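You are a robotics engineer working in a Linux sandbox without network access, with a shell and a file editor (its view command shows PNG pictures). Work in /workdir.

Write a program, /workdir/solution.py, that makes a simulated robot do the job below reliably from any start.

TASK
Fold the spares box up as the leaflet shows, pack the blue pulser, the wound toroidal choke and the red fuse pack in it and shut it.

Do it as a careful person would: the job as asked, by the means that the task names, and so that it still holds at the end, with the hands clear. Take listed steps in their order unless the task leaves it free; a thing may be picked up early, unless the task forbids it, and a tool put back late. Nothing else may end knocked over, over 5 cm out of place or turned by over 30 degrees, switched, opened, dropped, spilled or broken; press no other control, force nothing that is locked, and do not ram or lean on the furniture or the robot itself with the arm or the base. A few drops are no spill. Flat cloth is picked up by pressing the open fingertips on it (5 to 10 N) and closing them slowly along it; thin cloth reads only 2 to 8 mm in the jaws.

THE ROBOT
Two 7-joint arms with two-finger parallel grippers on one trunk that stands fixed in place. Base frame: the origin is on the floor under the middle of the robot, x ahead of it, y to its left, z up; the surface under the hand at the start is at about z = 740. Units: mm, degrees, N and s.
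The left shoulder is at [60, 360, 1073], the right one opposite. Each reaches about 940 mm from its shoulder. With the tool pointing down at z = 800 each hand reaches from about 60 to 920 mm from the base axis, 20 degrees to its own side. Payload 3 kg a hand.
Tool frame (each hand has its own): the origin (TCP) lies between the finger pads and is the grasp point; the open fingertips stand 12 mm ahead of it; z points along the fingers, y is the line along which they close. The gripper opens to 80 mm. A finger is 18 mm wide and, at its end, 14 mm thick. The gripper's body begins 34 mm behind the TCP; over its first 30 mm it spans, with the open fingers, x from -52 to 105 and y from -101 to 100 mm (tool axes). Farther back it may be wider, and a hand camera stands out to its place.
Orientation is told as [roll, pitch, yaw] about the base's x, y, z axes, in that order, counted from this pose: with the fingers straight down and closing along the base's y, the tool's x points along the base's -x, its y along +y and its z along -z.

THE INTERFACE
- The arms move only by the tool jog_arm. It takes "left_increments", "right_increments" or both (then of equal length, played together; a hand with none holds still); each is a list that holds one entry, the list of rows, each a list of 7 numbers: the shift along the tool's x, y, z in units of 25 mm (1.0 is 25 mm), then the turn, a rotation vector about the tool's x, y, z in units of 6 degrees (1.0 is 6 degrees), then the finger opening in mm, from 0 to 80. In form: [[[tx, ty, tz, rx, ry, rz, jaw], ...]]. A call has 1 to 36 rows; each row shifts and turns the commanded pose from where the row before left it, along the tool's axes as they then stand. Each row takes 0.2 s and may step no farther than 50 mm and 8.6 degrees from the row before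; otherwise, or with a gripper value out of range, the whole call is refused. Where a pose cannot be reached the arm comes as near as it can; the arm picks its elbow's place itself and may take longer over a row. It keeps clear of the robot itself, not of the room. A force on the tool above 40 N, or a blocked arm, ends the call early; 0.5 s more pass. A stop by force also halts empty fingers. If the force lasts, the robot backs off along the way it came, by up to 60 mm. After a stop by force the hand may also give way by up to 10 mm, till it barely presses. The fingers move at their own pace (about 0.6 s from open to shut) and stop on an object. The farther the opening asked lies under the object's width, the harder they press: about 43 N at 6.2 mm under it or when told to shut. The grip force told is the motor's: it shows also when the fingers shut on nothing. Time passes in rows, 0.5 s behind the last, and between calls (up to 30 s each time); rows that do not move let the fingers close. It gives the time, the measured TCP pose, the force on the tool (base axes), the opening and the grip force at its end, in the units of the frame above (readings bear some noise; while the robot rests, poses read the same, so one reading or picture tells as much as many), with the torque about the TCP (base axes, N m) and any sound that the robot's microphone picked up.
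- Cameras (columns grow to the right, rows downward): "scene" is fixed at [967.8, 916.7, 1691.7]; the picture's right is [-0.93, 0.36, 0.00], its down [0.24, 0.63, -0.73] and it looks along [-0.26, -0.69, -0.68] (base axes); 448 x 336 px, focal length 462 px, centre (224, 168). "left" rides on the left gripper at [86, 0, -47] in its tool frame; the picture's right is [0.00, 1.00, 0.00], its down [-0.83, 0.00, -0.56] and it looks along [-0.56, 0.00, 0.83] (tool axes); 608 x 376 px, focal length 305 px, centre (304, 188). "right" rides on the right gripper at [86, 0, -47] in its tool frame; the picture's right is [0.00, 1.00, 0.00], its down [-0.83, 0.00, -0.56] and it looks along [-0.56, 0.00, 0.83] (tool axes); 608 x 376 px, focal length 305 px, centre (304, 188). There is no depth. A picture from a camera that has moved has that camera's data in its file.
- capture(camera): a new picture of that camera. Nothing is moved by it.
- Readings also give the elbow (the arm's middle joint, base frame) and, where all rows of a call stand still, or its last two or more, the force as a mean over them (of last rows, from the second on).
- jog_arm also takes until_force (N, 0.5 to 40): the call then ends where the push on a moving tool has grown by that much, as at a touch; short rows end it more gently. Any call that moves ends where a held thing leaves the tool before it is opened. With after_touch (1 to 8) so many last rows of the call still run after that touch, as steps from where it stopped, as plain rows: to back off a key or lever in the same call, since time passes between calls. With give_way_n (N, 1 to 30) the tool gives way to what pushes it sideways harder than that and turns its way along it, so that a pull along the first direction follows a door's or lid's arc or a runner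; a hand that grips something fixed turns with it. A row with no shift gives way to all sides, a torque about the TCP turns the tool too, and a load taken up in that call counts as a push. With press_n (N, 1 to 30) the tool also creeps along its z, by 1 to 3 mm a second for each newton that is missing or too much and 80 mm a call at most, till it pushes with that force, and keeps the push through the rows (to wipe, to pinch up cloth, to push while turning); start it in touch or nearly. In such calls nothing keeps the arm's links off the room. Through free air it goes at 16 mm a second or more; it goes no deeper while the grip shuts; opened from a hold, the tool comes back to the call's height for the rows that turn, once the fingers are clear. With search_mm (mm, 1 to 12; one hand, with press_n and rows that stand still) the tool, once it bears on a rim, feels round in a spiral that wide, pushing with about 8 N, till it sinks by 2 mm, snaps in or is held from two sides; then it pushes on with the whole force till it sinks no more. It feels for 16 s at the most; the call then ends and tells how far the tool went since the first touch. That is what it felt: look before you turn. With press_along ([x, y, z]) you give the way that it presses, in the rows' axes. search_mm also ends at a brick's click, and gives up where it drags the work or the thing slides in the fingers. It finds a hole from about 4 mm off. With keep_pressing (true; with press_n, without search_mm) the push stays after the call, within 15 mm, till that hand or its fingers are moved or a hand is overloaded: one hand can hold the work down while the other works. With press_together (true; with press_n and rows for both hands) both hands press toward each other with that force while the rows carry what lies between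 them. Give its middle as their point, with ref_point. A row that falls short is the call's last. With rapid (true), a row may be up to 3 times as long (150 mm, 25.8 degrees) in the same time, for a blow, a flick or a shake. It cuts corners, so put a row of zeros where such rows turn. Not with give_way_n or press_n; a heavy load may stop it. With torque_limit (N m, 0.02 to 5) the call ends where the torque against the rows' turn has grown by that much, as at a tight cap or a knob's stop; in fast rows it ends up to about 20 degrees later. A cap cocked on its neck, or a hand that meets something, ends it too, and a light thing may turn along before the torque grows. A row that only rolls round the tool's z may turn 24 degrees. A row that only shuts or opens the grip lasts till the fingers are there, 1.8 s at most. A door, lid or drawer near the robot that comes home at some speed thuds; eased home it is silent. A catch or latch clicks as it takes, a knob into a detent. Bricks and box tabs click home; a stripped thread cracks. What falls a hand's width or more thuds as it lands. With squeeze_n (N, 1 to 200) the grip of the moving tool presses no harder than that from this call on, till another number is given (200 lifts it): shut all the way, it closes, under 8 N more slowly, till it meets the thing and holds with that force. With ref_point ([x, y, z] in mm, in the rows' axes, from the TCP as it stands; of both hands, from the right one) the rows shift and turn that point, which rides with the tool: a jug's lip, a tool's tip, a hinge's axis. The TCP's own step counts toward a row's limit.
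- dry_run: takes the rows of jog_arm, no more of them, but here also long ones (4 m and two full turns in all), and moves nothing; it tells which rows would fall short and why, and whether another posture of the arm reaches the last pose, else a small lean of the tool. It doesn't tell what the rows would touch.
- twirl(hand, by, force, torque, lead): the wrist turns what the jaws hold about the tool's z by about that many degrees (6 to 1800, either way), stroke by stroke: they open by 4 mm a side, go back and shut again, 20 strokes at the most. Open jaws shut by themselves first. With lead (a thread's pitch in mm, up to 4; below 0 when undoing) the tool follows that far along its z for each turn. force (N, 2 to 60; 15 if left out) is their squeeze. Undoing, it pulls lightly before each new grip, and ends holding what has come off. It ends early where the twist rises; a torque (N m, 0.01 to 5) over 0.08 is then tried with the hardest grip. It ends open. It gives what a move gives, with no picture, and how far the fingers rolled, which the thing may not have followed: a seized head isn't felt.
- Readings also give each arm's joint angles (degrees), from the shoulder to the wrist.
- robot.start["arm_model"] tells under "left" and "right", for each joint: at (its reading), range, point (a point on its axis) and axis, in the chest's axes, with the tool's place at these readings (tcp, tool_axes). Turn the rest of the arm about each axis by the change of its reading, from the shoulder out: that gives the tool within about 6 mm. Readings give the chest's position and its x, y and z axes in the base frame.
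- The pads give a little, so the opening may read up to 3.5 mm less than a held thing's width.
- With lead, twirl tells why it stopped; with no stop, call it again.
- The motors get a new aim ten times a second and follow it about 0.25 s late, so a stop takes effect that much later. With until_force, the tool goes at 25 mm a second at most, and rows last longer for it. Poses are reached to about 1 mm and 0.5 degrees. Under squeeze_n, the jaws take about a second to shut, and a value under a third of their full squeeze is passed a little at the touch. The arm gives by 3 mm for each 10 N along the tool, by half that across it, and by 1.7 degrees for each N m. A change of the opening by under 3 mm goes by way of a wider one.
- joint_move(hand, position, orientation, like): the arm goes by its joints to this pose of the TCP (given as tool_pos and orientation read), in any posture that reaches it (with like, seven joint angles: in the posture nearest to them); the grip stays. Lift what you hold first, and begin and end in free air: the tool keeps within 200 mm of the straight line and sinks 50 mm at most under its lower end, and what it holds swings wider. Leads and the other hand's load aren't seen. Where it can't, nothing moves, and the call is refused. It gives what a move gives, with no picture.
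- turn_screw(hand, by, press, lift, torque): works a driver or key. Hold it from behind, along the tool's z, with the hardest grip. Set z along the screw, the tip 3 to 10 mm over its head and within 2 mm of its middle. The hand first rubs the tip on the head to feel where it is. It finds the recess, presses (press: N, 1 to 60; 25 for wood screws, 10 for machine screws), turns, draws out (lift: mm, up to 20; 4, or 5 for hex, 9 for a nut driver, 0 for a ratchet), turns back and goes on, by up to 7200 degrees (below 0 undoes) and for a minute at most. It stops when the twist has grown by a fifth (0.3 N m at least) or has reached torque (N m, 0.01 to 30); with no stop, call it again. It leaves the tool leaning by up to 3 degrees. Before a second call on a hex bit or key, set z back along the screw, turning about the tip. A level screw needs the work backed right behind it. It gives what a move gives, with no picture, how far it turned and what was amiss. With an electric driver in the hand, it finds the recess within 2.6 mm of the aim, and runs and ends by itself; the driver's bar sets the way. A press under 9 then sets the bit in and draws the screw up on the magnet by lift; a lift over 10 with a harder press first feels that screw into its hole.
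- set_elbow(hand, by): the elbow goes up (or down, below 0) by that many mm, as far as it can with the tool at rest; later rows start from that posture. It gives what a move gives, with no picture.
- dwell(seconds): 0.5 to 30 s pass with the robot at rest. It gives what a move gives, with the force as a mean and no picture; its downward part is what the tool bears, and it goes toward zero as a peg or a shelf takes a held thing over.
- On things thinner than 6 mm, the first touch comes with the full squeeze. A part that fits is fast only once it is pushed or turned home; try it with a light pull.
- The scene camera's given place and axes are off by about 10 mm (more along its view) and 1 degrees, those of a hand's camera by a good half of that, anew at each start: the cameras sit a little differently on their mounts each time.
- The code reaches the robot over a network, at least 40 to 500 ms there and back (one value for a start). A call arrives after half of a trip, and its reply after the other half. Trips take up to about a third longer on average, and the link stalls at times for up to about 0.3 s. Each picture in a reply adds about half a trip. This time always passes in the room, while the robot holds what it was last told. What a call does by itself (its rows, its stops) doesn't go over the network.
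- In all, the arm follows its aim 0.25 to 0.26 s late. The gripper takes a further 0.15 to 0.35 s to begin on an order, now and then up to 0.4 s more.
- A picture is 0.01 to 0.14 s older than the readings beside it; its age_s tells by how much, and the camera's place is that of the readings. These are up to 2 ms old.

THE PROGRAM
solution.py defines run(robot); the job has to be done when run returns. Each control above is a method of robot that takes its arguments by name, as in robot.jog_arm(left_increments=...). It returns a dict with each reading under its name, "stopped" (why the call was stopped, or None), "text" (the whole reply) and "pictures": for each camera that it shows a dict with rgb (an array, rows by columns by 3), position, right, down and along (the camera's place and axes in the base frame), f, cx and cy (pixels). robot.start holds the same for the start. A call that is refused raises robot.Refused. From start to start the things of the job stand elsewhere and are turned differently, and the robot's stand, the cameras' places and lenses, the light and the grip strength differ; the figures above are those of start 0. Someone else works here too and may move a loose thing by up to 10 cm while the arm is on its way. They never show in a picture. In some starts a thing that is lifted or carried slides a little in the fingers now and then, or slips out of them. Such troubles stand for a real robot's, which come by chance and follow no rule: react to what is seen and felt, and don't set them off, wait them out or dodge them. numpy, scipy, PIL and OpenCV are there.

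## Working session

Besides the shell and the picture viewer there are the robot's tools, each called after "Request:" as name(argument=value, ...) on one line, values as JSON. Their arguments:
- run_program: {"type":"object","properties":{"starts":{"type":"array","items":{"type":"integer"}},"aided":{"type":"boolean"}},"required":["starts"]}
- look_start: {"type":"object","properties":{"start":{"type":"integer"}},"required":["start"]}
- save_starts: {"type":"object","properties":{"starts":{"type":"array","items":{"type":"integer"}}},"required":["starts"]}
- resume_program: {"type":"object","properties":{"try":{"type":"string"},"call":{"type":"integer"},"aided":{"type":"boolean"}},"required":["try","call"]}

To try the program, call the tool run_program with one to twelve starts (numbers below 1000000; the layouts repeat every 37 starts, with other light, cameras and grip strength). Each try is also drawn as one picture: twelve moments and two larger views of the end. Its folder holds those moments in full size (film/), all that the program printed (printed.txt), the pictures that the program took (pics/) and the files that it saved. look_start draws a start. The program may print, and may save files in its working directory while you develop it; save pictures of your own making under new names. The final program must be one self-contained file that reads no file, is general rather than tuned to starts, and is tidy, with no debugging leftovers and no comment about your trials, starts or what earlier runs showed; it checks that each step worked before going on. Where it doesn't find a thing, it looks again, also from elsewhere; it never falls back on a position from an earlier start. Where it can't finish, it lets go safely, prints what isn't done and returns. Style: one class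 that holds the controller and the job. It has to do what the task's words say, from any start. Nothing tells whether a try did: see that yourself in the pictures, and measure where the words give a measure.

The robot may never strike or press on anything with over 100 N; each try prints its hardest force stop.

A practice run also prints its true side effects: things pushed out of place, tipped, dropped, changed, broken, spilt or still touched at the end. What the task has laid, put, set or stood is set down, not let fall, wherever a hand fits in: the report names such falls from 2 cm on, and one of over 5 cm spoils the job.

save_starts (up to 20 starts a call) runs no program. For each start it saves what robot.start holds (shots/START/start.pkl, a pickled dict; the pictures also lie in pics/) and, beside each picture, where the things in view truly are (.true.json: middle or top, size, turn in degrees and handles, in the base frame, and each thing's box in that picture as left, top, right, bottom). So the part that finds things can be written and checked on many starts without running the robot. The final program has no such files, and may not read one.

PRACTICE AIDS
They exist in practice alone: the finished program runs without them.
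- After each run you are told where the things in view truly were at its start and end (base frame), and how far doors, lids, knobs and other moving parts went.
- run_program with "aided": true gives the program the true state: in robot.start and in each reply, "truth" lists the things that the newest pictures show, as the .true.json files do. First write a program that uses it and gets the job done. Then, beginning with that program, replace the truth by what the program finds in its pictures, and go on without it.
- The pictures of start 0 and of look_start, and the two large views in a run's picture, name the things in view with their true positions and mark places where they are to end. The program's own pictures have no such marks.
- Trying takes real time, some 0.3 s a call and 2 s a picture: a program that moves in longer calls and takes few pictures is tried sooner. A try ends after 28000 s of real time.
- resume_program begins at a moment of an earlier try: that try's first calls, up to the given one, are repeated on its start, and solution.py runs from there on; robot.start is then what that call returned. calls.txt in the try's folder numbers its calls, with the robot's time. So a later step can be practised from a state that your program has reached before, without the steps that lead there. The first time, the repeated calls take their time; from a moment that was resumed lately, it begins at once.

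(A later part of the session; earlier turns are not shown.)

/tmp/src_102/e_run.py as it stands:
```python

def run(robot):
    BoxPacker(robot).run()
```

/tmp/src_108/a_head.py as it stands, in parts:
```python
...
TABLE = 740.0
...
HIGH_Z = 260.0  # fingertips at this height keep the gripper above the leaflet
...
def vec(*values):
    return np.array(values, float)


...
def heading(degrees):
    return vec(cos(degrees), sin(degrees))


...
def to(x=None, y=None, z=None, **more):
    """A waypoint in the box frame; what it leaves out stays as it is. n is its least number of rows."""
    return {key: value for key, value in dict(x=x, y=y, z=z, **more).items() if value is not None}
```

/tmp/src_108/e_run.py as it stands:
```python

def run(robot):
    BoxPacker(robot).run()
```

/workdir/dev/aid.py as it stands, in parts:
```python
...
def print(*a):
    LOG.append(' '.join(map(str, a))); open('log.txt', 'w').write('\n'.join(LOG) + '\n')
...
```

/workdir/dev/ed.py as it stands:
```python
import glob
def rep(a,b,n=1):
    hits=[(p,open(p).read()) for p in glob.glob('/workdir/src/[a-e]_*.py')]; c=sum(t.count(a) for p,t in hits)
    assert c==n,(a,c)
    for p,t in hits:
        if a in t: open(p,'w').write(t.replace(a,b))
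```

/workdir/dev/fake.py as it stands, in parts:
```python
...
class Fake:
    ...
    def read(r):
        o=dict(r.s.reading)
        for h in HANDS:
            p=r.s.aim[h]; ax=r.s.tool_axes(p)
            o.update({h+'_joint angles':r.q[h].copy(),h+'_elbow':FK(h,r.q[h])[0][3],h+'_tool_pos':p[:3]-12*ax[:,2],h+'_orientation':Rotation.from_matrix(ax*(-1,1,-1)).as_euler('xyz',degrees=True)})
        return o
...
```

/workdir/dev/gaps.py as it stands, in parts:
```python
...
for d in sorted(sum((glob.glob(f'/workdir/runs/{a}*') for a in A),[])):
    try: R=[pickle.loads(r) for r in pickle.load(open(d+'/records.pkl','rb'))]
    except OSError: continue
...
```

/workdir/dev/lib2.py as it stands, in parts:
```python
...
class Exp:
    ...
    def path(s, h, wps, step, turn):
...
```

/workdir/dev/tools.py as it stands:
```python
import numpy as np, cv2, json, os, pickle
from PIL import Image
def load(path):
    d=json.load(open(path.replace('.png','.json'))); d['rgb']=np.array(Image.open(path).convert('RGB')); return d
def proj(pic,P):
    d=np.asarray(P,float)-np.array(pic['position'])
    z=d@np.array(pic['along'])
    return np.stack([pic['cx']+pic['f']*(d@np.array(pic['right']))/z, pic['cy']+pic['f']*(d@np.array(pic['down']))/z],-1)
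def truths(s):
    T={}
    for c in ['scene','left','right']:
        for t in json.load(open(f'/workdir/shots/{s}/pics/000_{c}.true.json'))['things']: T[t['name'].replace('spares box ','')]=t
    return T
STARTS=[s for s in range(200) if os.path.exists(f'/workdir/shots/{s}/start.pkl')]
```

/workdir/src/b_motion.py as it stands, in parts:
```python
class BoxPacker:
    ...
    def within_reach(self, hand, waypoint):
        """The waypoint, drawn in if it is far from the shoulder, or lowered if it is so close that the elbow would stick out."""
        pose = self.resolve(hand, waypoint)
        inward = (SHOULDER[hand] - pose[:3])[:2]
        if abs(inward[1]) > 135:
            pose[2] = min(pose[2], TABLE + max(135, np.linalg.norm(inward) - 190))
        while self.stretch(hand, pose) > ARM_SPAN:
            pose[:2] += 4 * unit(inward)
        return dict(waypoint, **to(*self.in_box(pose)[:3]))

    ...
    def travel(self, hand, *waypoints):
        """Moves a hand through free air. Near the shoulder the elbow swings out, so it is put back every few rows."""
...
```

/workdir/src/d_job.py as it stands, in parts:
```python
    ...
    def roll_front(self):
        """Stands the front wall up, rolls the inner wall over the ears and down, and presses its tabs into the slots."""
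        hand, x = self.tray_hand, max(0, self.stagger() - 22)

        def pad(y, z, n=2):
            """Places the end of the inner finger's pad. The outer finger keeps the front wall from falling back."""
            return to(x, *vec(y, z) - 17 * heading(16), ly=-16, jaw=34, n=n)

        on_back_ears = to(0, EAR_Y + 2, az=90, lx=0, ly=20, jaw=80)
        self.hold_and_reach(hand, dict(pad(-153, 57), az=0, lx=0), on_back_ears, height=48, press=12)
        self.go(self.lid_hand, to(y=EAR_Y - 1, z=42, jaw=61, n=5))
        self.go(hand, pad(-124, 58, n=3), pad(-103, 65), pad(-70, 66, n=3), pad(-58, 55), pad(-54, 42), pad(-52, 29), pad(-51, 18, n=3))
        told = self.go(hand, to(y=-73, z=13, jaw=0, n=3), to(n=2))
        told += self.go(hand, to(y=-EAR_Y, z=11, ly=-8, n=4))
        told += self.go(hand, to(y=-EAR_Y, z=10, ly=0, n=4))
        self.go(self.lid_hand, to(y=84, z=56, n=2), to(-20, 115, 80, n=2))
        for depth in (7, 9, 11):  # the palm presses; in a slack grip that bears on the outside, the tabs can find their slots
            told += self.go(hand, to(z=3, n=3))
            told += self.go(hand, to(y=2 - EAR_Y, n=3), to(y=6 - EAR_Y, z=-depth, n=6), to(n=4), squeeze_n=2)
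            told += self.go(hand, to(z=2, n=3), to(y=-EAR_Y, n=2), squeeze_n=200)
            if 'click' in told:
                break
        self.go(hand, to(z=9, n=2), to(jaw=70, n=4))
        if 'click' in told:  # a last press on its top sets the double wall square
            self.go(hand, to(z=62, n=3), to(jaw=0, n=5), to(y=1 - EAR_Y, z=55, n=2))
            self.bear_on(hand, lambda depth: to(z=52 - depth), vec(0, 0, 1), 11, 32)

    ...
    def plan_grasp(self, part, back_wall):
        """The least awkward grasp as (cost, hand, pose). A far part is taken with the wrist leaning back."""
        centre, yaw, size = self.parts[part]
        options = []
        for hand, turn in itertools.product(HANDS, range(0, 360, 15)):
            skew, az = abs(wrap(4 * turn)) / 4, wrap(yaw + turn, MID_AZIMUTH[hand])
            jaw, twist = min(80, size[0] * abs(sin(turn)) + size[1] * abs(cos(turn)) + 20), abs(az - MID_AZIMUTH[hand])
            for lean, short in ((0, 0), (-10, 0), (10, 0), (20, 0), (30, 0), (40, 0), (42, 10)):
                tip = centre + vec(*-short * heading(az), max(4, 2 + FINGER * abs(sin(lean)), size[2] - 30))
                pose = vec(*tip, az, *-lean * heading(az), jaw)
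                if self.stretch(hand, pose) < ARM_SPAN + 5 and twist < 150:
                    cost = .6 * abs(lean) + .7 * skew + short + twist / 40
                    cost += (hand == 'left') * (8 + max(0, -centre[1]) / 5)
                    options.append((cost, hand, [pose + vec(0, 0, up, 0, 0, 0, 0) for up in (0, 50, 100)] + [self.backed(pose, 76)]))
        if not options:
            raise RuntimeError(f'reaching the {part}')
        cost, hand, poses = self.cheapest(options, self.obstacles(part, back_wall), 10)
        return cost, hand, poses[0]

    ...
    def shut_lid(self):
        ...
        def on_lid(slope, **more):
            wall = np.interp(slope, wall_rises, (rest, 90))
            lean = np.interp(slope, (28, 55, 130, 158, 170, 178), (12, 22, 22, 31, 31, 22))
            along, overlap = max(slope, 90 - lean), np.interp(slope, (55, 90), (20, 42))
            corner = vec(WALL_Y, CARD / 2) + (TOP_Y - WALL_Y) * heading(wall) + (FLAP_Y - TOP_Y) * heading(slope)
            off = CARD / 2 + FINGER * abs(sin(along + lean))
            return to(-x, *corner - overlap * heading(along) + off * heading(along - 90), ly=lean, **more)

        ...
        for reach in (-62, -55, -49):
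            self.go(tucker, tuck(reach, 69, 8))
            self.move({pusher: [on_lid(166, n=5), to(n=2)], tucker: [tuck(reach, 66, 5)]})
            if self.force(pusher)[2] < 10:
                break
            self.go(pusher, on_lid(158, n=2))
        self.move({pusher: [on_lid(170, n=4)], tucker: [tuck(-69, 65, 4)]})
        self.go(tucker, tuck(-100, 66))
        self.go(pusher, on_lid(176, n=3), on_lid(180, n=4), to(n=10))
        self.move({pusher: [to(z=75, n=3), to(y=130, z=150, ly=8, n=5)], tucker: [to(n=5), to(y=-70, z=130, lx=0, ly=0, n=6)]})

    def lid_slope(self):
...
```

Request:
resume_program(try="110_start212", call=119, aided=true)

```text
start 212: the program ran to its end; ended at 346 s after 12 calls; force stops 0; side effects: kitbox inner is still touched; kitbox right back ear is still touched; kitbox left back ear is still touched; picture: runs/111_start212/film.png
truly, at the start (base frame, mm): spares box middle [665.0, 42.0, 741.0], turned 84.0 degrees; blue pulser middle [840.0, -138.0, 750.0], turned -149.0 degrees; spares box inside top [663.0, 42.0, 743.0], turned 84.0 degrees; wound toroidal choke middle [603.0, -203.0, 750.0], turned 163.0 degrees; red fuse pack middle [482.0, -178.0, 750.0], turned 94.0 degrees; spares box right back ear middle [574.0, 158.0, 741.0], turned to 0.0 degrees (shut 90.0, open 0.0); leaflet middle [721.0, -375.0, 873.0], turned 177.0 degrees; spares box right lid wing middle [472.0, 159.0, 741.0], turned to 0.0 degrees (shut 90.0, open 0.0); spares box right side middle [676.0, 147.0, 741.0], turned to -0.0 degrees (shut 90.0, open 0.0); spares box left back ear middle [551.0, -52.0, 741.0], turned to 0.0 degrees (shut 90.0, open 0.0); spares box back wall middle [562.0, 53.0, 741.0], turned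 to -0.0 degrees (shut 90.0, open 0.0); spares box lid middle [465.0, 64.0, 741.0], turned to -0.0 degrees (shut 90.0, open 0.0); spares box left lid wing middle [451.0, -30.0, 741.0], turned to 0.0 degrees (shut 90.0, open 0.0); spares box left side middle [653.0, -63.0, 741.0], turned to -0.0 degrees (shut 90.0, open 0.0); spares box right front ear middle [781.0, 135.0, 741.0], turned to -0.0 degrees (shut 90.0, open 0.0); spares box lid flap middle [372.0, 74.0, 741.0], turned to 0.0 degrees (shut 90.0, open 0.0)
truly, at the end (base frame, mm): spares box middle [516.0, 63.0, 741.0], turned 84.0 degrees; blue pulser middle [840.0, -138.0, 750.0], turned -149.0 degrees; spares box inside top [514.0, 63.0, 743.0], turned 84.0 degrees; wound toroidal choke middle [603.0, -203.0, 750.0], turned 163.0 degrees; red fuse pack middle [482.0, -178.0, 750.0], turned 94.0 degrees; spares box inner wall middle [584.0, 56.0, 787.0], turned to 114.3 degrees (shut 90.0, open 0.0); spares box wall top middle [606.0, 54.0, 792.0], turned to 9.2 degrees (shut 90.0, open 0.0); spares box front wall middle [600.0, 55.0, 765.0], turned to 76.8 degrees (shut 90.0, open 0.0); spares box left front ear middle [586.0, 4.0, 765.0], turned to 89.2 degrees (shut 90.0, open 0.0); spares box back wall middle [413.0, 74.0, 741.0], turned to 0.2 degrees (shut 90.0, open 0.0); spares box left back ear middle [435.0, 17.0, 765.0], turned to 89.9 degrees (shut 90.0, open 0.0); spares box right back ear middle [445.0, 124.0, 764.0], turned to 88.6 degrees (shut 90.0, open 0.0); spares box right front ear middle [597.0, 107.0, 765.0], turned to 89.3 degrees (shut 90.0, open 0.0); spares box left side middle [507.0, -17.0, 766.0], turned to 91.4 degrees (shut 90.0, open 0.0); spares box right side middle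 [524.0, 143.0, 766.0], turned to 92.0 degrees (shut 90.0, open 0.0); spares box lid middle [316.0, 84.0, 742.0], turned to -0.2 degrees (shut 90.0, open 0.0)
truly, parts that move: spares box right back ear turns from 90 (shut) to 0 (open) degrees: 0 at the start, 0 to 88.6 on the way, 88.6 at the end; spares box right lid wing turns from 90 (shut) to 0 (open) degrees: 0 at the start, -0.7 to 0 on the way, -0.7 at the end; spares box right side turns from 90 (shut) to 0 (open) degrees: -0 at the start, -0 to 92 on the way, 92 at the end; spares box left back ear turns from 90 (shut) to 0 (open) degrees: 0 at the start, 0 to 89.9 on the way, 89.9 at the end; spares box back wall turns from 90 (shut) to 0 (open) degrees: -0 at the start, -0.1 to 0.2 on the way, 0.2 at the end; spares box lid turns from 90 (shut) to 0 (open) degrees: -0 at the start, -0.2 to -0 on the way, -0.2 at the end; spares box left lid wing turns from 90 (shut) to 0 (open) degrees: 0 at the start, 0 to 0 on the way, 0 at the end; spares box left side turns from 90 (shut) to 0 (open) degrees: -0 at the start, -0 to 91.4 on the way, 91.4 at the end
```

```bash
cd /workdir && dev/G 111 113 140 | cut -c1-200
```

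```text
#120 <module> t333 B[21. -140.5 54.2] F[1 0 1] w34 | box=[0 1]-0t0 LS=92 RS=91 LF=88 RF=88 LB=88 RB=89 FW=44 WT=3 IW=62
#121 <module> t335 B[21.9 -130.1 56.3] F[-2 -1 1] w34 | FW=51 IW=69
#122 <module> t336 B[21.7 -119.8 59.8] F[0 -2 0] w34 | box=[1 1]-0t0 FW=59
#123 <module> t337 B[21.3 -109. 60.4] F[-1 0 0] w34 | FW=65 WT=5 IW=74
#124 <module> t338 B[21.5 -99.3 61.9] F[2 -2 1] w34 | FW=68 IW=78
#125 <module> t340 B[21.4 -87.1 61.3] F[0 0 1] w34 | FW=73 IW=81
#126 <module> t341 B[21.4 -81. 56.] F[0 -2 1] w34 | FW=75 WT=7 IW=89
#127 <module> t342 B[21.3 -74.5 50.9] F[1 0 1] w34 | IW=98
#128 <module> t343 B[22.1 -72.5 44.5] F[0 -1 2] w34 | IW=108
#129 <module> t345 B[22.3 -70.8 39.3] F[2 0 4] w34 | FW=77 WT=9 IW=114
```

```bash
cd /workdir && cat > /tmp/e.py <<'EOF'
exec(open('/workdir/dev/ed.py').read())
rep('''        def pad(y, z, n=2):
            """Places the end of the inner finger's pad. The outer finger keeps the front wall from falling back."""
            return to(x, *vec(y, z) - 17 * heading(16), ly=-16, jaw=34, n=n)
''','''        def pad(y, z, jaw=60, n=2):
            """Places the end of the inner finger's pad. As the jaws narrow, the outer finger stands the front wall up."""
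            return to(x, *vec(y, z) - jaw / 2 * heading(16), ly=-16, jaw=jaw, n=n)
''')
rep("dict(pad(-153, 57), az=0, lx=0)","dict(pad(-155, 57, 20), az=0, lx=0)")
rep('''pad(-58, 55), pad(-54, 42), pad(-52, 29), pad(-51, 18, n=3))''','''pad(-58, 55),
                pad(-56, 53, 48), pad(-54, 51, 38), pad(-53, 49, 29, 3), pad(-52, 18, 29, 7))''')
EOF
python3 /tmp/e.py; dev/mk 's.roll_front()' Logged 109_start212 112
```

```text
(no output)
```

Request:
resume_program(try="109_start212", call=112, aided=true)

```text
start 212: the program ran to its end; ended at 371 s after 23 calls; force stops 0; side effects: kitbox roll is still touched; picture: runs/112_start212/film.png
truly, at the start (base frame, mm): spares box middle [665.0, 42.0, 741.0], turned 84.0 degrees; blue pulser middle [840.0, -138.0, 750.0], turned -149.0 degrees; spares box inside top [663.0, 42.0, 743.0], turned 84.0 degrees; wound toroidal choke middle [603.0, -203.0, 750.0], turned 163.0 degrees; red fuse pack middle [482.0, -178.0, 750.0], turned 94.0 degrees; spares box right back ear middle [574.0, 158.0, 741.0], turned to 0.0 degrees (shut 90.0, open 0.0); leaflet middle [721.0, -375.0, 873.0], turned 177.0 degrees; spares box right lid wing middle [472.0, 159.0, 741.0], turned to 0.0 degrees (shut 90.0, open 0.0); spares box right side middle [676.0, 147.0, 741.0], turned to -0.0 degrees (shut 90.0, open 0.0); spares box left back ear middle [551.0, -52.0, 741.0], turned to 0.0 degrees (shut 90.0, open 0.0); spares box back wall middle [562.0, 53.0, 741.0], turned to -0.0 degrees (shut 90.0, open 0.0); spares box lid middle [465.0, 64.0, 741.0], turned to -0.0 degrees (shut 90.0, open 0.0); spares box left lid wing middle [451.0, -30.0, 741.0], turned to 0.0 degrees (shut 90.0, open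 0.0); spares box left side middle [653.0, -63.0, 741.0], turned to -0.0 degrees (shut 90.0, open 0.0); spares box right front ear middle [781.0, 135.0, 741.0], turned to -0.0 degrees (shut 90.0, open 0.0); spares box lid flap middle [372.0, 74.0, 741.0], turned to 0.0 degrees (shut 90.0, open 0.0)
truly, at the end (base frame, mm): spares box middle [519.0, 64.0, 745.0], turned 85.0 degrees; blue pulser middle [840.0, -138.0, 750.0], turned -149.0 degrees; spares box inside top [517.0, 65.0, 746.0], turned 85.0 degrees; wound toroidal choke middle [603.0, -203.0, 750.0], turned 163.0 degrees; red fuse pack middle [482.0, -178.0, 750.0], turned 94.0 degrees; spares box wall top middle [596.0, 57.0, 790.0], turned to 86.3 degrees (shut 90.0, open 0.0); spares box inner wall middle [592.0, 57.0, 766.0], turned to 94.2 degrees (shut 90.0, open 0.0); spares box front wall middle [598.0, 57.0, 765.0], turned to 89.5 degrees (shut 90.0, open 0.0); spares box left front ear middle [590.0, 5.0, 765.0], turned to 89.6 degrees (shut 90.0, open 0.0); spares box right back ear middle [445.0, 127.0, 773.0], turned to 81.0 degrees (shut 90.0, open 0.0); spares box right front ear middle [600.0, 110.0, 766.0], turned to 89.6 degrees (shut 90.0, open 0.0); spares box back wall middle [416.0, 74.0, 748.0], turned to -1.5 degrees (shut 90.0, open 0.0); spares box left side middle [512.0, -17.0, 769.0], turned to 90.5 degrees (shut 90.0, open 0.0); spares box left back ear middle [435.0, 18.0, 772.0], turned to 82.2 degrees (shut 90.0, open 0.0); spares box lid middle [318.0, 84.0, 750.0], turned to -0.5 degrees (shut 90.0, open 0.0); spares box right side middle [527.0, 146.0, 769.0], turned to 89.0 degrees (shut 90.0, open 0.0)
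truly, parts that move: spares box right back ear turns from 90 (shut) to 0 (open) degrees: 0 at the start, 0 to 89.3 on the way, 81 at the end; spares box right lid wing turns from 90 (shut) to 0 (open) degrees: 0 at the start, -0.7 to 0 on the way, -0.7 at the end; spares box right side turns from 90 (shut) to 0 (open) degrees: -0 at the start, -0 to 92 on the way, 89 at the end; spares box left back ear turns from 90 (shut) to 0 (open) degrees: 0 at the start, 0 to 89.4 on the way, 82.2 at the end; spares box back wall turns from 90 (shut) to 0 (open) degrees: -0 at the start, -1.5 to 0.2 on the way, -1.5 at the end; spares box lid turns from 90 (shut) to 0 (open) degrees: -0 at the start, -0.5 to 0.1 on the way, -0.5 at the end; spares box left lid wing turns from 90 (shut) to 0 (open) degrees: 0 at the start, 0 to 0 on the way, 0 at the end; spares box left side turns from 90 (shut) to 0 (open) degrees: -0 at the start, -0 to 91.1 on the way, 90.5 at the end
```

```bash
cd /workdir && dev/G 112 119 140 | cut -c1-200; dev/G 109_start189 300 317 | grep -v " part " | cut -c1-200;  dev/G 109_start204 290 303 | grep -v " part " | cut -c1-200; dev/E 109_start204 right 290 303;  dev/E 109_start205 right 266 272
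```

```text
#119 roll_front t331 A[0.5 74.9 46.4] F[-1 3 13] w60 | LS=92 RS=90 LF=88 RF=87 LB=88 RB=89
#120 roll_front t337 B[21.3 -65.4 15.9] F[1 1 3] w29 | LF=90 RF=90 FW=90 WT=11 IW=136
#121 roll_front t339 B[20.4 -72.3 13.6] F[-2 4 1] w17 | box=[0 -1]1t0 RB=87 WT=34 IW=132
#122 roll_front t341 B[20.7 -74.9 12.9] F[-1 4 2] w12 | WT=49 IW=126
#123 roll_front t343 B[21.3 -76.6 12.4] F[-2 -2 1] w9 | box=[1 -1]-0t0 WT=58 IW=121
#124 roll_front t345 A[-21.4 115.5 78.9] F[0 1 0] w61 | box=[1 0]-0t0 LB=81 RB=82
#125 roll_front t346 B[21.6 -76.2 11.9] F[4 3 17] w9 | 
#126 roll_front t350 B[21.7 -75.2 7.2] F[3 -8 22] w10 | WT=66 IW=112
#127 roll_front t352 B[20.8 -74.7 7.2] F[0 4 10] w9 | box=[0 1]1t0 IW=114
#128 roll_front t353 B[20.9 -75.3 7.3] F[0 1 8] w9 | box=[1 1]1t0
#129 roll_front t356 B[20.7 -75. 5.6] F[3 -2 26] w10 | box=[0 1]1t0 LS=89 WT=81 IW=99 // heard: click, click
#130 roll_front t358 B[20.9 -74.6 5.8] F[0 3 7] w9 | box=[1 2]1t0
#131 roll_front t361 B[22.4 -74.9 9.] F[1 0 0] w70 | box=[2 0]-0t0 WT=79
#132 roll_front t365 B[23.3 -73.2 55.4] F[0 -1 1] w0 | 
#133 bear_on t367 B[22.1 -76.5 52.] F[5 3 18] w0 | box=[1 -1]-0t2 BW=-2
#134 bear_on t369 B[21.3 -76.4 51.7] F[4 4 22] w0 | box=[0 -1]1t2
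#135 bear_on t371 B[20.9 -77.1 51.1] F[5 2 26] w0 | box=[0 -2]1t2 WT=86 IW=95
#300 station t639 A[-26.2 283.2 199.3] F[1 0 0] w40 B[26.6 -107.9 201.7] F[0 0 1] w0 | box=[-1 0]-1t0
#301 joint_move right [50. -15. 0. 154. 0. 40. 48.]
#302 shut_lid t643 A[-26.6 278.2 66.5] F[0 -1 0] w40 B[26.8 -108. 74.4] F[0 0 0] w0 |
#303 joint_move right [77. 12. -20. 166. 14. -17. 42.]
#304 shut_lid t647 B[25.7 -89.8 28.] F[-1 0 0] w0 |
#305 shut_lid t652 A[-29.4 15.9 135.] F[-1 1 0] w40 | box=[-3 -2]1t0 LB=90 BW=90 LID=38
#306 shut_lid t653 B[26.4 -125.9 68.6] F[-1 0 0] w0 | box=[-3 -4]2t0
#307 shut_lid t655 A[-26.4 -19.2 92.9] F[0 1 1] w40 | box=[-3 -8]1t0 LID=65
#308 shut_lid t657 B[27.8 -71.2 65.9] F[0 -2 -6] w0 | box=[-2 -8]2t0 LID=61 FL=109
#309 shut_lid t659 A[-26.9 -21.8 82.3] F[0 3 7] w40 B[26.3 -71.2 64.4] F[0 -3 -4] w0 | box=[-2 -7]2t0 LID=73 FL=122
#310 shut_lid t660 A[-27.2 -23.7 76.2] F[1 3 8] w40 B[25.5 -77.6 64.2] F[1 -3 -4] w0 | LID=77 FL=115
#311 shut_lid t662 B[26.5 -107.6 65.5] F[1 0 0] w0 | box=[-3 -8]2t0 LID=79 FL=96
#312 shut_lid t666 A[-26.7 -28.7 54.5] F[0 0 1] w40 | LID=90 FL=90
#313 shut_lid t668 A[-26.1 131.9 148.1] F[-1 0 -1] w40 B[27.4 -67.3 132.1] F[-1 -1 -1] w0 | RB=89 BW=87
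#314 rise t670 A[-26.6 129.9 198.6] F[-1 -1 0] w40 B[27. -68.6 201.8] F[0 1 0] w0 |
#317 fit // q0.75 err[-0. -0.4 -0.4] RW109/98 FL67/89
#290 fit q0.84 err[0.3 -0. 0.2] 
#291 station t676 A[-25.2 283.7 198.8] F[0 0 -1] w40 B[25.5 -108.3 171.] F[0 0 0] w0 | box=[0 0]-0t0
#292 shut_lid t680 A[-26.1 281.9 64.2] F[0 0 0] w40 B[27.8 -108.6 70.8] F[-1 0 0] w0 | BW=26
#293 joint_move right [70. 16. 12. 154. 97. -21. -8.]
#294 shut_lid t686 B[28.2 -90.9 27.3] F[0 0 0] w0 |
#295 shut_lid t690 A[-27.4 15.5 133.6] F[0 1 1] w40 | box=[-3 -2]2t1 LB=90 BW=90 LID=38
#296 shut_lid t692 B[27.8 -125.8 66.7] F[0 0 0] w0 | box=[-2 -6]2t0
#297 shut_lid t694 A[-25.9 -16.6 90.8] F[0 0 2] w40 | box=[-2 -7]2t0 LID=66
#298 shut_lid t697 B[27.4 -72. 63.] F[0 -2 -5] w0 | LID=64 FL=106
#299 shut_lid t699 A[-25.9 -19.8 80.6] F[1 2 7] w40 B[28. -71. 60.8] F[-1 -2 -3] w0 | LID=74 FL=122
#300 shut_lid t700 A[-26.5 -21.8 74.3] F[3 2 6] w40 B[28.1 -77.6 59.4] F[0 -3 -3] w0 | box=[-3 -7]2t0 LID=78 FL=114
#301 shut_lid t702 B[28.2 -108.6 61.1] F[1 0 0] w0 | FL=96
#302 shut_lid t706 A[-27.1 -27. 54.4] F[0 0 0] w40 | box=[-3 -8]2t0 LID=91 FL=89
#303 shut_lid t708 A[-26.6 132.6 148.4] F[0 0 0] w40 B[28.7 -85.6 102.] F[0 1 0] w0 | BW=87 // right hand out of reach, approached as far as the arm can: row 9 (row 9: th
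left q[31. 26. 12. 108. -1. 53. -148.] e[233. 238. 1323.] right q[28. 19. 38. 137. 141. -29. -70.] e[180. -240. 1353.]
290 part [ 25 -14 -11 106  -3  88  25] [ 529 -258 1249  169    0    0] e [  68 -373 1399] out 15 L 556
291 station [ 39 -18  20 162  10  35  60] [259 -58 911 169   0   0] e [  26 -352 1398] out -33 L 282
292 shut_lid [-25 -41 113 159  92  17  15] [258 -60 811 169 -19  -4] e [-117 -195 1292] out -200 L 296
294 shut_lid [ 64  24  12 158  64 -24  22] [276 -64 767 169 -19  -4] e [ 134 -171 1329] out 29 L 301
296 shut_lid [ 73  17  12 155  95 -22  -3] [242 -57 807 169 -19  -4] e [  95 -194 1352] out 19 L 322
298 shut_lid [ 68  17   7 154  89 -19  -6] [294 -66 803 169 -19  -4] e [ 117 -197 1350] out 12 L 327
299 shut_lid [ 67  18   7 154  85 -19  -2] [295 -67 801 169 -19  -4] e [ 118 -196 1349] out 12 L 322
300 shut_lid [ 68  18   8 155  84 -20   0] [289 -66 799 169 -19  -4] e [ 116 -195 1349] out 13 L 319
301 shut_lid [ 70  18  11 156  89 -21   1] [258 -60 801 169 -19  -4] e [ 103 -192 1350] out 18 L 317
303 shut_lid [ 28  19  38 137 141 -29 -70] [281 -65 842 169  -8  -1] e [ 180 -239 1352] out 57 L 416
266 part [ 50  15 -13 118   4  48  57] [528 -13 940 156   0   0] e [ 177 -253 1359] out -15 L 503
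267 travel [ 49   6 -13 120   1  55  51] [515 -33 999 164   1   1] e [ 150 -286 1378] out -7 L 499
268 travel [ 47  -3 -13 131  -2  55  30] [472 -87 998 185   2   3] e [ 116 -328 1393] out 4 L 443
269 travel [ 50 -14 -18 141  -8  57  10] [ 431 -144 1000  207    3    5] e [  80 -376 1399] out 24 L 392
270 travel [ 49 -25 -20 151 -15  61 -10] [ 390 -199 1000  229    4    7] e [  40 -427 1392] out 51 L 344
271 travel [ 45 -28 -18 153 -15  63 -18] [ 375 -217 1000  236    4    8] e [  21 -435 1389] out 51 L 329
```

```bash
cd /workdir && cat > /tmp/e.py <<'EOF'
exec(open('/workdir/dev/ed.py').read())
rep('''        if abs(inward[1]) > 135:
            pose[2] = min(pose[2], TABLE + max(135, np.linalg.norm(inward) - 190))
''','''        over_leaflet = np.interp(abs(inward[1]), (55, 120), (HIGH_Z, 135))
        pose[2] = min(pose[2], TABLE + max(over_leaflet, np.linalg.norm(inward) - 190))
''')
rep("on_lid(180, n=4)","on_lid(181, n=4)")
rep('''tucker: [to(n=5), to(y=-70, z=130, lx=0, ly=0, n=6)]})
''','''tucker: [to(n=5), to(y=-85, z=130, n=3)]})
        self.travel(tucker, to(y=-70, lx=0, ly=0, n=9))
''')
EOF
python3 /tmp/e.py; cat > /tmp/a.py <<'EOF'
import sys,glob,pickle,numpy as np
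sys.path.insert(0,'/workdir/dev')
from tools import *
S=np.array([[60,360],[60,-360]])
D=lambda c:np.linalg.norm(S-np.array(c)[:2],axis=1).min()
print(sorted([(round(D(truths(n)['blue pulser']['centre'])),n) for n in list(range(7))+list(range(8,37))+[44]])[::-1][:14])
tot=0
for d in sorted(glob.glob('/workdir/runs/*/records.pkl')):
    R=[pickle.loads(r) for r in pickle.load(open(d,'rb'))]
    if not R or R[0]['n']>3 or R[-1]['n']<180: continue
    tot+=1; last={}
    L={int(l.split()[0][1:]):l.split()[1] for l in list(open(d.replace('records.pkl','log.txt')))[::-1] if l[0]=='#'}
    for r in R:
        for k in ('blue pulser','wound toroidal choke','red fuse pack'):
            if k in r['T']:
                c=np.array(r['T'][k]['centre'])
                if k in last and last[k] is not None and np.linalg.norm(c-last[k])>8:
                    st=r['state']
                    if np.linalg.norm((c-st['origin'])[:2])>150: print(d.split('/')[3],r['n'],k[:5],round(D(last[k])),round(D(c)),(c-last[k]).round())
                    last[k]=None
                elif k not in last: last[k]=c
print(tot)
EOF
python3 /tmp/a.py
```

```text
[(883, 36), (883, 8), (876, 17), (874, 9), (868, 3), (865, 6), (853, 44), (850, 29), (850, 19), (840, 30), (839, 2), (832, 11), (832, 0), (831, 28)]
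078_start13 163 blue  827 867 [37. 19.  0.]
078_start13 219 wound 537 534 [-7. 10. 73.]
078_start18 18 blue  755 760 [-10. -75.   0.]
078_start32 198 red f 506 502 [  1. -28.   0.]
081_start11 218 blue  832 710 [-166. -268.   73.]
081_start13 168 blue  827 658 [-188.   49.   75.]
081_start13 193 wound 537 532 [-8.  8. 73.]
081_start13 217 red f 343 357 [ 6. 15. 70.]
081_start17 178 blue  876 811 [-127. -251.   74.]
081_start17 223 red f 564 558 [-12.  19.  66.]
081_start25 166 blue  726 692 [-33.  -8.  65.]
081_start25 203 wound 641 617 [-24.  -2.  63.]
081_start25 246 red f 218 238 [13. 20. 62.]
081_start32 235 red f 506 508 [-3. 19. 64.]
089_start17 198 blue  876 812 [-117. -228.   75.]
089_start17 244 red f 564 564 [-8. 25. 65.]
089_start20 79 blue  781 788 [ 8. -6.  0.]
089_start20 125 wound 543 550 [6. 8. 0.]
089_start20 318 red f 403 433 [18. 35. 68.]
089_start22 169 blue  782 642 [-163.   88.   65.]
089_start22 204 wound 550 551 [-8. 22. 65.]
089_start22 229 red f 287 296 [-1. 16.  0.]
089_start29 114 red f 463 439 [-15. -23.   0.]
089_start3 224 wound 798 723 [-64. -40.  69.]
089_start3 240 red f 486 462 [-44.  39.   0.]
089_start32 198 blue  669 728 [54. 25.  0.]
089_start32 258 red f 506 505 [-6. 21. 64.]
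089_start35 202 wound 351 364 [17. -7. 69.]
089_start35 231 red f 446 465 [16. 16. 64.]
091_start19 193 blue  850 809 [-42.   4.  76.]
091_start19 219 wound 689 655 [-35.   5.  71.]
091_start19 255 red f 283 299 [ 4. 32. 65.]
091_start20 76 blue  781 788 [ 8. -5.  0.]
091_start24 162 blue  805 774 [-27.  14.  69.]
091_start35 177 blue  750 770 [ 9. 60.  0.]
091_start35 217 wound 351 369 [16.  8. 71.]
091_start35 245 red f 446 463 [13. 18. 66.]
091_start44 164 blue  853 623 [-250.   25.  124.]
091_start44 187 wound 561 545 [-17.   4.  70.]
091_start44 205 red f 343 322 [ -9. -39.   0.]
092_start1 171 blue  734 710 [-24.  -1.  64.]
092_start1 197 wound 405 413 [-1. 27. 72.]
092_start1 217 red f 603 582 [-22.  -2.  68.]
092_start10 161 blue  773 723 [-57.  14.   0.]
092_start10 205 wound 774 599 [-232.  172.  126.]
092_start10 228 red f 558 554 [-11.  17.  63.]
092_start17 187 blue  876 793 [-139. -231.   77.]
092_start17 243 red f 564 559 [-12.  23.  63.]
092_start2 166 blue  839 683 [-195. -201.   73.]
092_start20 69 blue  781 787 [ 7. -4.  0.]
092_start20 223 wound 543 536 [-8.  4. 71.]
092_start20 247 red f 403 427 [11. 38. 69.]
092_start5 205 red f 404 419 [ 5. 32. 62.]
092_start9 165 blue  874 793 [-143. -180.   77.]
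092_start9 269 red f 546 545 [-7. 19. 64.]
095_start37 226 wound 555 560 [-2. 39. 66.]
095_start4 185 blue  523 518 [-7.  5. 65.]
095_start4 207 wound 615 594 [-21.   0.  64.]
095_start49 221 wound 566 566 [-6. 21. 64.]
095_start51 219 blue  818 779 [-43.  12.  72.]
095_start51 276 red f 443 442 [-8. 20. 70.]
095_start58 173 blue  658 645 [-18.  15.  65.]
095_start58 197 wound 546 547 [-6. 16. 65.]
095_start58 221 red f 454 454 [-10.  26.  64.]
095_start60 179 blue  560 553 [-11.  14.  64.]
095_start60 203 wound 827 595 [-229.  -52.   68.]
095_start60 223 red f 466 463 [-11.  27.  73.]
095_start63 170 blue  727 616 [-139.  100.   66.]
095_start63 197 wound 536 540 [-4. 20. 64.]
095_start63 224 red f 361 378 [ 8. 20. 68.]
095_start65 170 blue  831 621 [-203.  -54.   73.]
095_start65 192 wound 371 392 [25.  5. 64.]
095_start65 214 red f 325 358 [34. 10. 70.]
095_start67 261 red f 525 529 [-6. 34. 64.]
097_start31 199 blue  805 770 [-44.  21.   0.]
097_start31 238 wound 586 585 [-1.  0. 63.]
097_start31 263 red f 432 433 [ 1.  0. 63.]
097_start34 191 wound 818 745 [-58. -85.  74.]
097_start34 229 blue  741 739 [-2.  0. 63.]
097_start34 280 red f 502 500 [-1. -1. 63.]
097_start4 221 blue  523 525 [ 2.  0. 63.]
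097_start4 248 wound 615 615 [ 1. -1. 65.]
097_start4 274 red f 333 330 [-2. -2. 70.]
097_start50 202 blue  827 676 [-178.   75.   74.]
097_start50 231 wound 537 538 [ 1. -1. 72.]
097_start50 255 red f 343 343 [ 1. -2. 69.]
097_start51 77 red f 443 446 [-2. 16.  5.]
097_start51 216 blue  818 816 [-1. -1. 68.]
097_start51 240 wound 629 627 [-3.  2. 70.]
097_start53 160 wound 666 711 [46.  0.  0.]
097_start53 203 blue  827 645 [-192.   85.   75.]
097_start53 251 red f 511 510 [-2.  2. 72.]
097_start58 200 blue  658 658 [ 0.  2. 64.]
097_start58 228 wound 546 545 [-1. -2. 63.]
097_start58 254 red f 454 454 [ 0.  0. 64.]
097_start60 194 blue  560 559 [-1. -2. 64.]
097_start60 222 wound 827 579 [-246.  -53.   69.]
097_start60 272 red f 466 464 [-3.  1. 73.]
097_start63 190 blue  727 789 [63.  1.  0.]
097_start63 245 wound 536 536 [ 0.  0. 64.]
097_start63 269 red f 361 360 [ 0. -1. 69.]
097_start65 199 blue  831 603 [-220.  -60.   72.]
097_start65 296 red f 325 325 [ 0.  0. 69.]
097_start70 212 blue  802 652 [-177.   54.   71.]
097_start70 236 wound 591 592 [ 1. -1. 63.]
097_start70 272 red f 491 491 [ 1. -1. 75.]
100_start103 143 red f 463 441 [-12. -23.   0.]
100_start106 199 blue  669 672 [ 3.  0. 89.]
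100_start106 232 wound 773 778 [ -44. -118.   81.]
100_start106 262 red f 506 506 [-1.  1. 80.]
100_start74 179 blue  832 741 [-122. -154.   88.]
100_start74 245 wound 555 555 [ 0.  0. 81.]
100_start81 205 blue  853 635 [-250.   56.   91.]
100_start81 269 wound 561 559 [-1. -2. 85.]
100_start81 292 red f 343 343 [ 0.  1. 83.]
100_start89 214 blue  774 776 [ 2.  0. 82.]
100_start89 236 wound 569 568 [-1.  0. 80.]
100_start89 256 red f 427 439 [13. -5.  0.]
100_start91 199 blue  876 811 [-127. -250.   95.]
100_start91 242 red f 564 615 [33. 64.  0.]
100_start94 9 blue  781 791 [12. -7.  0.]
100_start94 243 wound 543 542 [ 1. -6. 81.]
100_start94 269 red f 403 403 [ 0.  1. 85.]
100_start96 210 blue  782 783 [ 1.  1. 80.]
100_start96 235 wound 550 552 [ 1.  1. 80.]
100_start96 261 red f 287 305 [ 43. -39.   0.]
103_start112 202 blue  734 731 [-2. -1. 80.]
103_start112 231 wound 405 406 [ 1.  0. 91.]
103_start112 254 red f 603 603 [ 0.  0. 80.]
103_start115 225 blue  523 524 [ 2. -2. 83.]
103_start115 252 wound 615 616 [ 2. -1. 78.]
103_start115 292 red f 333 332 [ 1. -3. 85.]
103_start118 202 blue  853 853 [ 0. -3. 95.]
103_start118 231 wound 560 560 [ 0. -1. 85.]
103_start118 254 red f 343 345 [ 2.  1. 85.]
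103_start121 204 blue  773 773 [-1.  1. 80.]
103_start121 232 wound 774 770 [-6. 15.  0.]
103_start121 285 red f 558 557 [-1.  0. 72.]
103_start122 226 blue  831 708 [-171. -262.   89.]
103_start125 205 blue  818 818 [ 1. -3. 83.]
103_start125 227 wound 629 626 [-2. -1. 79.]
103_start125 264 red f 443 445 [ 2.  1. 88.]
103_start126 192 blue  774 773 [-1. -2. 81.]
103_start126 216 wound 569 566 [-2. -1. 77.]
103_start126 238 red f 427 391 [-48.  28.   0.]
103_start130 214 blue  850 850 [ 0. -1. 92.]
103_start130 242 wound 689 690 [ 1.  2. 83.]
103_start130 274 red f 283 285 [ 2.  0. 79.]
103_start136 168 wound 641 659 [15. 13. 13.]
103_start136 217 blue  726 727 [ 1. -1. 81.]
103_start138 219 blue  811 736 [-106.   74.   84.]
103_start138 275 red f 460 458 [-2.  0. 78.]
103_start140 125 red f 463 440 [-14. -22.   0.]
103_start146 232 wound 351 355 [ 0. 11.  9.]
108_start150 185 blue  839 681 [-198. -204.   90.]
108_start150 243 wound 585 585 [ 1.  0. 80.]
108_start151 153 wound 799 761 [-28. -28.   0.]
108_start153 222 blue  824 823 [ 0. -2. 82.]
108_start153 262 red f 404 407 [ 3.  1. 82.]
108_start154 206 blue  865 885 [34. 38.  0.]
108_start156 193 blue  883 791 [-148. -146.   94.]
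108_start156 280 red f 620 617 [-3. -1. 80.]
108_start160 192 blue  812 705 [-137.  -95.   86.]
108_start161 206 blue  827 827 [-1.  1. 89.]
108_start161 234 wound 537 481 [-58.  -5.   0.]
108_start161 295 red f 343 341 [-2.  0. 85.]
108_start164 210 blue  827 648 [-189.   86.   91.]
108_start164 233 wound 666 666 [-1.  1. 80.]
108_start164 256 red f 511 512 [ 0.  3. 90.]
108_start173 210 blue  726 725 [-2.  1. 81.]
108_start173 234 wound 641 640 [-1. -1. 81.]
108_start173 269 red f 218 217 [ 0. -1. 79.]
108_start183 220 wound 351 349 [-3.  1. 87.]
108_start183 249 red f 446 444 [-1. -1. 81.]
109_start185 186 blue  832 740 [-123. -153.   88.]
109_start185 249 wound 555 599 [ 49. -33.   0.]
109_start186 199 blue  734 731 [-3.  0. 79.]
109_start186 227 wound 405 405 [ 0. -2. 89.]
109_start186 250 red f 603 602 [-1.  0. 80.]
109_start188 217 wound 799 796 [-3.  0. 86.]
109_start188 365 red f 486 487 [ 2.  0. 81.]
109_start189 234 blue  523 519 [-3. -2. 81.]
109_start189 261 wound 615 613 [-2.  1. 83.]
109_start189 286 red f 333 332 [ 0. -2. 87.]
109_start194 195 blue  874 891 [18.  6.  1.]
109_start202 230 blue  876 809 [-129. -251.   95.]
109_start202 277 red f 564 562 [-3.  0. 81.]
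109_start204 218 blue  850 851 [ 1. -1. 92.]
109_start204 246 wound 689 690 [ 1.  1. 84.]
109_start204 279 red f 283 282 [-1. -1. 79.]
109_start205 9 blue  781 803 [ 25. -12.   0.]
109_start205 15 red f 403 324 [-76. -22.   0.]
109_start205 253 wound 543 543 [ 2. -8.  0.]
109_start206 203 blue  658 594 [-90.  65.  79.]
109_start206 229 wound 546 545 [-2.  1. 81.]
109_start206 297 red f 454 451 [-3. -1. 78.]
109_start210 196 blue  726 783 [56. 11.  0.]
109_start210 262 wound 641 639 [-1. -2. 80.]
109_start210 300 red f 218 220 [ 2.  1. 80.]
109_start212 306 red f 460 457 [-2. -1. 80.]
101
```

```bash
cd /workdir && cat > /tmp/e.py <<'EOF'
exec(open('/workdir/dev/ed.py').read())
rep("(40, 0), (42, 10)):","(40, 0), (42, 10), (45, 21)):")
EOF
python3 /tmp/e.py; cat > dev/final <<'EOF'
#!/bin/bash
cd /workdir; cat src/[a-e]_*.py > solution.py; python3 -m py_compile solution.py && cp solution.py /tmp/final_$(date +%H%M).py
EOF
chmod +x dev/final; printf '\n\ndef run(robot):\n    BoxPacker(robot).run()\n' > src/e_run.py; head -1 src/d_job.py | grep -q folding && sed -i '1i\\' src/d_job.py; dev/final; grep -n -B3 -A1 "\-\- folding\|^def run\|\-\- seeing the box\|^class" solution.py; awk 'length>130' solution.py | wc -l
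```

```text
197-    return {key: value for key, value in dict(x=x, y=y, z=z, **more).items() if value is not None}
198-
199-
200:class BoxPacker:
201-    def __init__(self, robot):
--
442-                break
443-        return depth
444-
445:    # ------------------------------------------------------------------ seeing the box
446-
--
750-        for part in PARTS:
751-            self.find_part(part, views, .86)
752-
753:    # ------------------------------------------------------------------ folding
754-
--
1266-                self.rise()
1267-
1268-
1269:def run(robot):
1270-    BoxPacker(robot).run()
10grep: warning: stray \ before -
grep: warning: stray \ before -
grep: warning: stray \ before -
```

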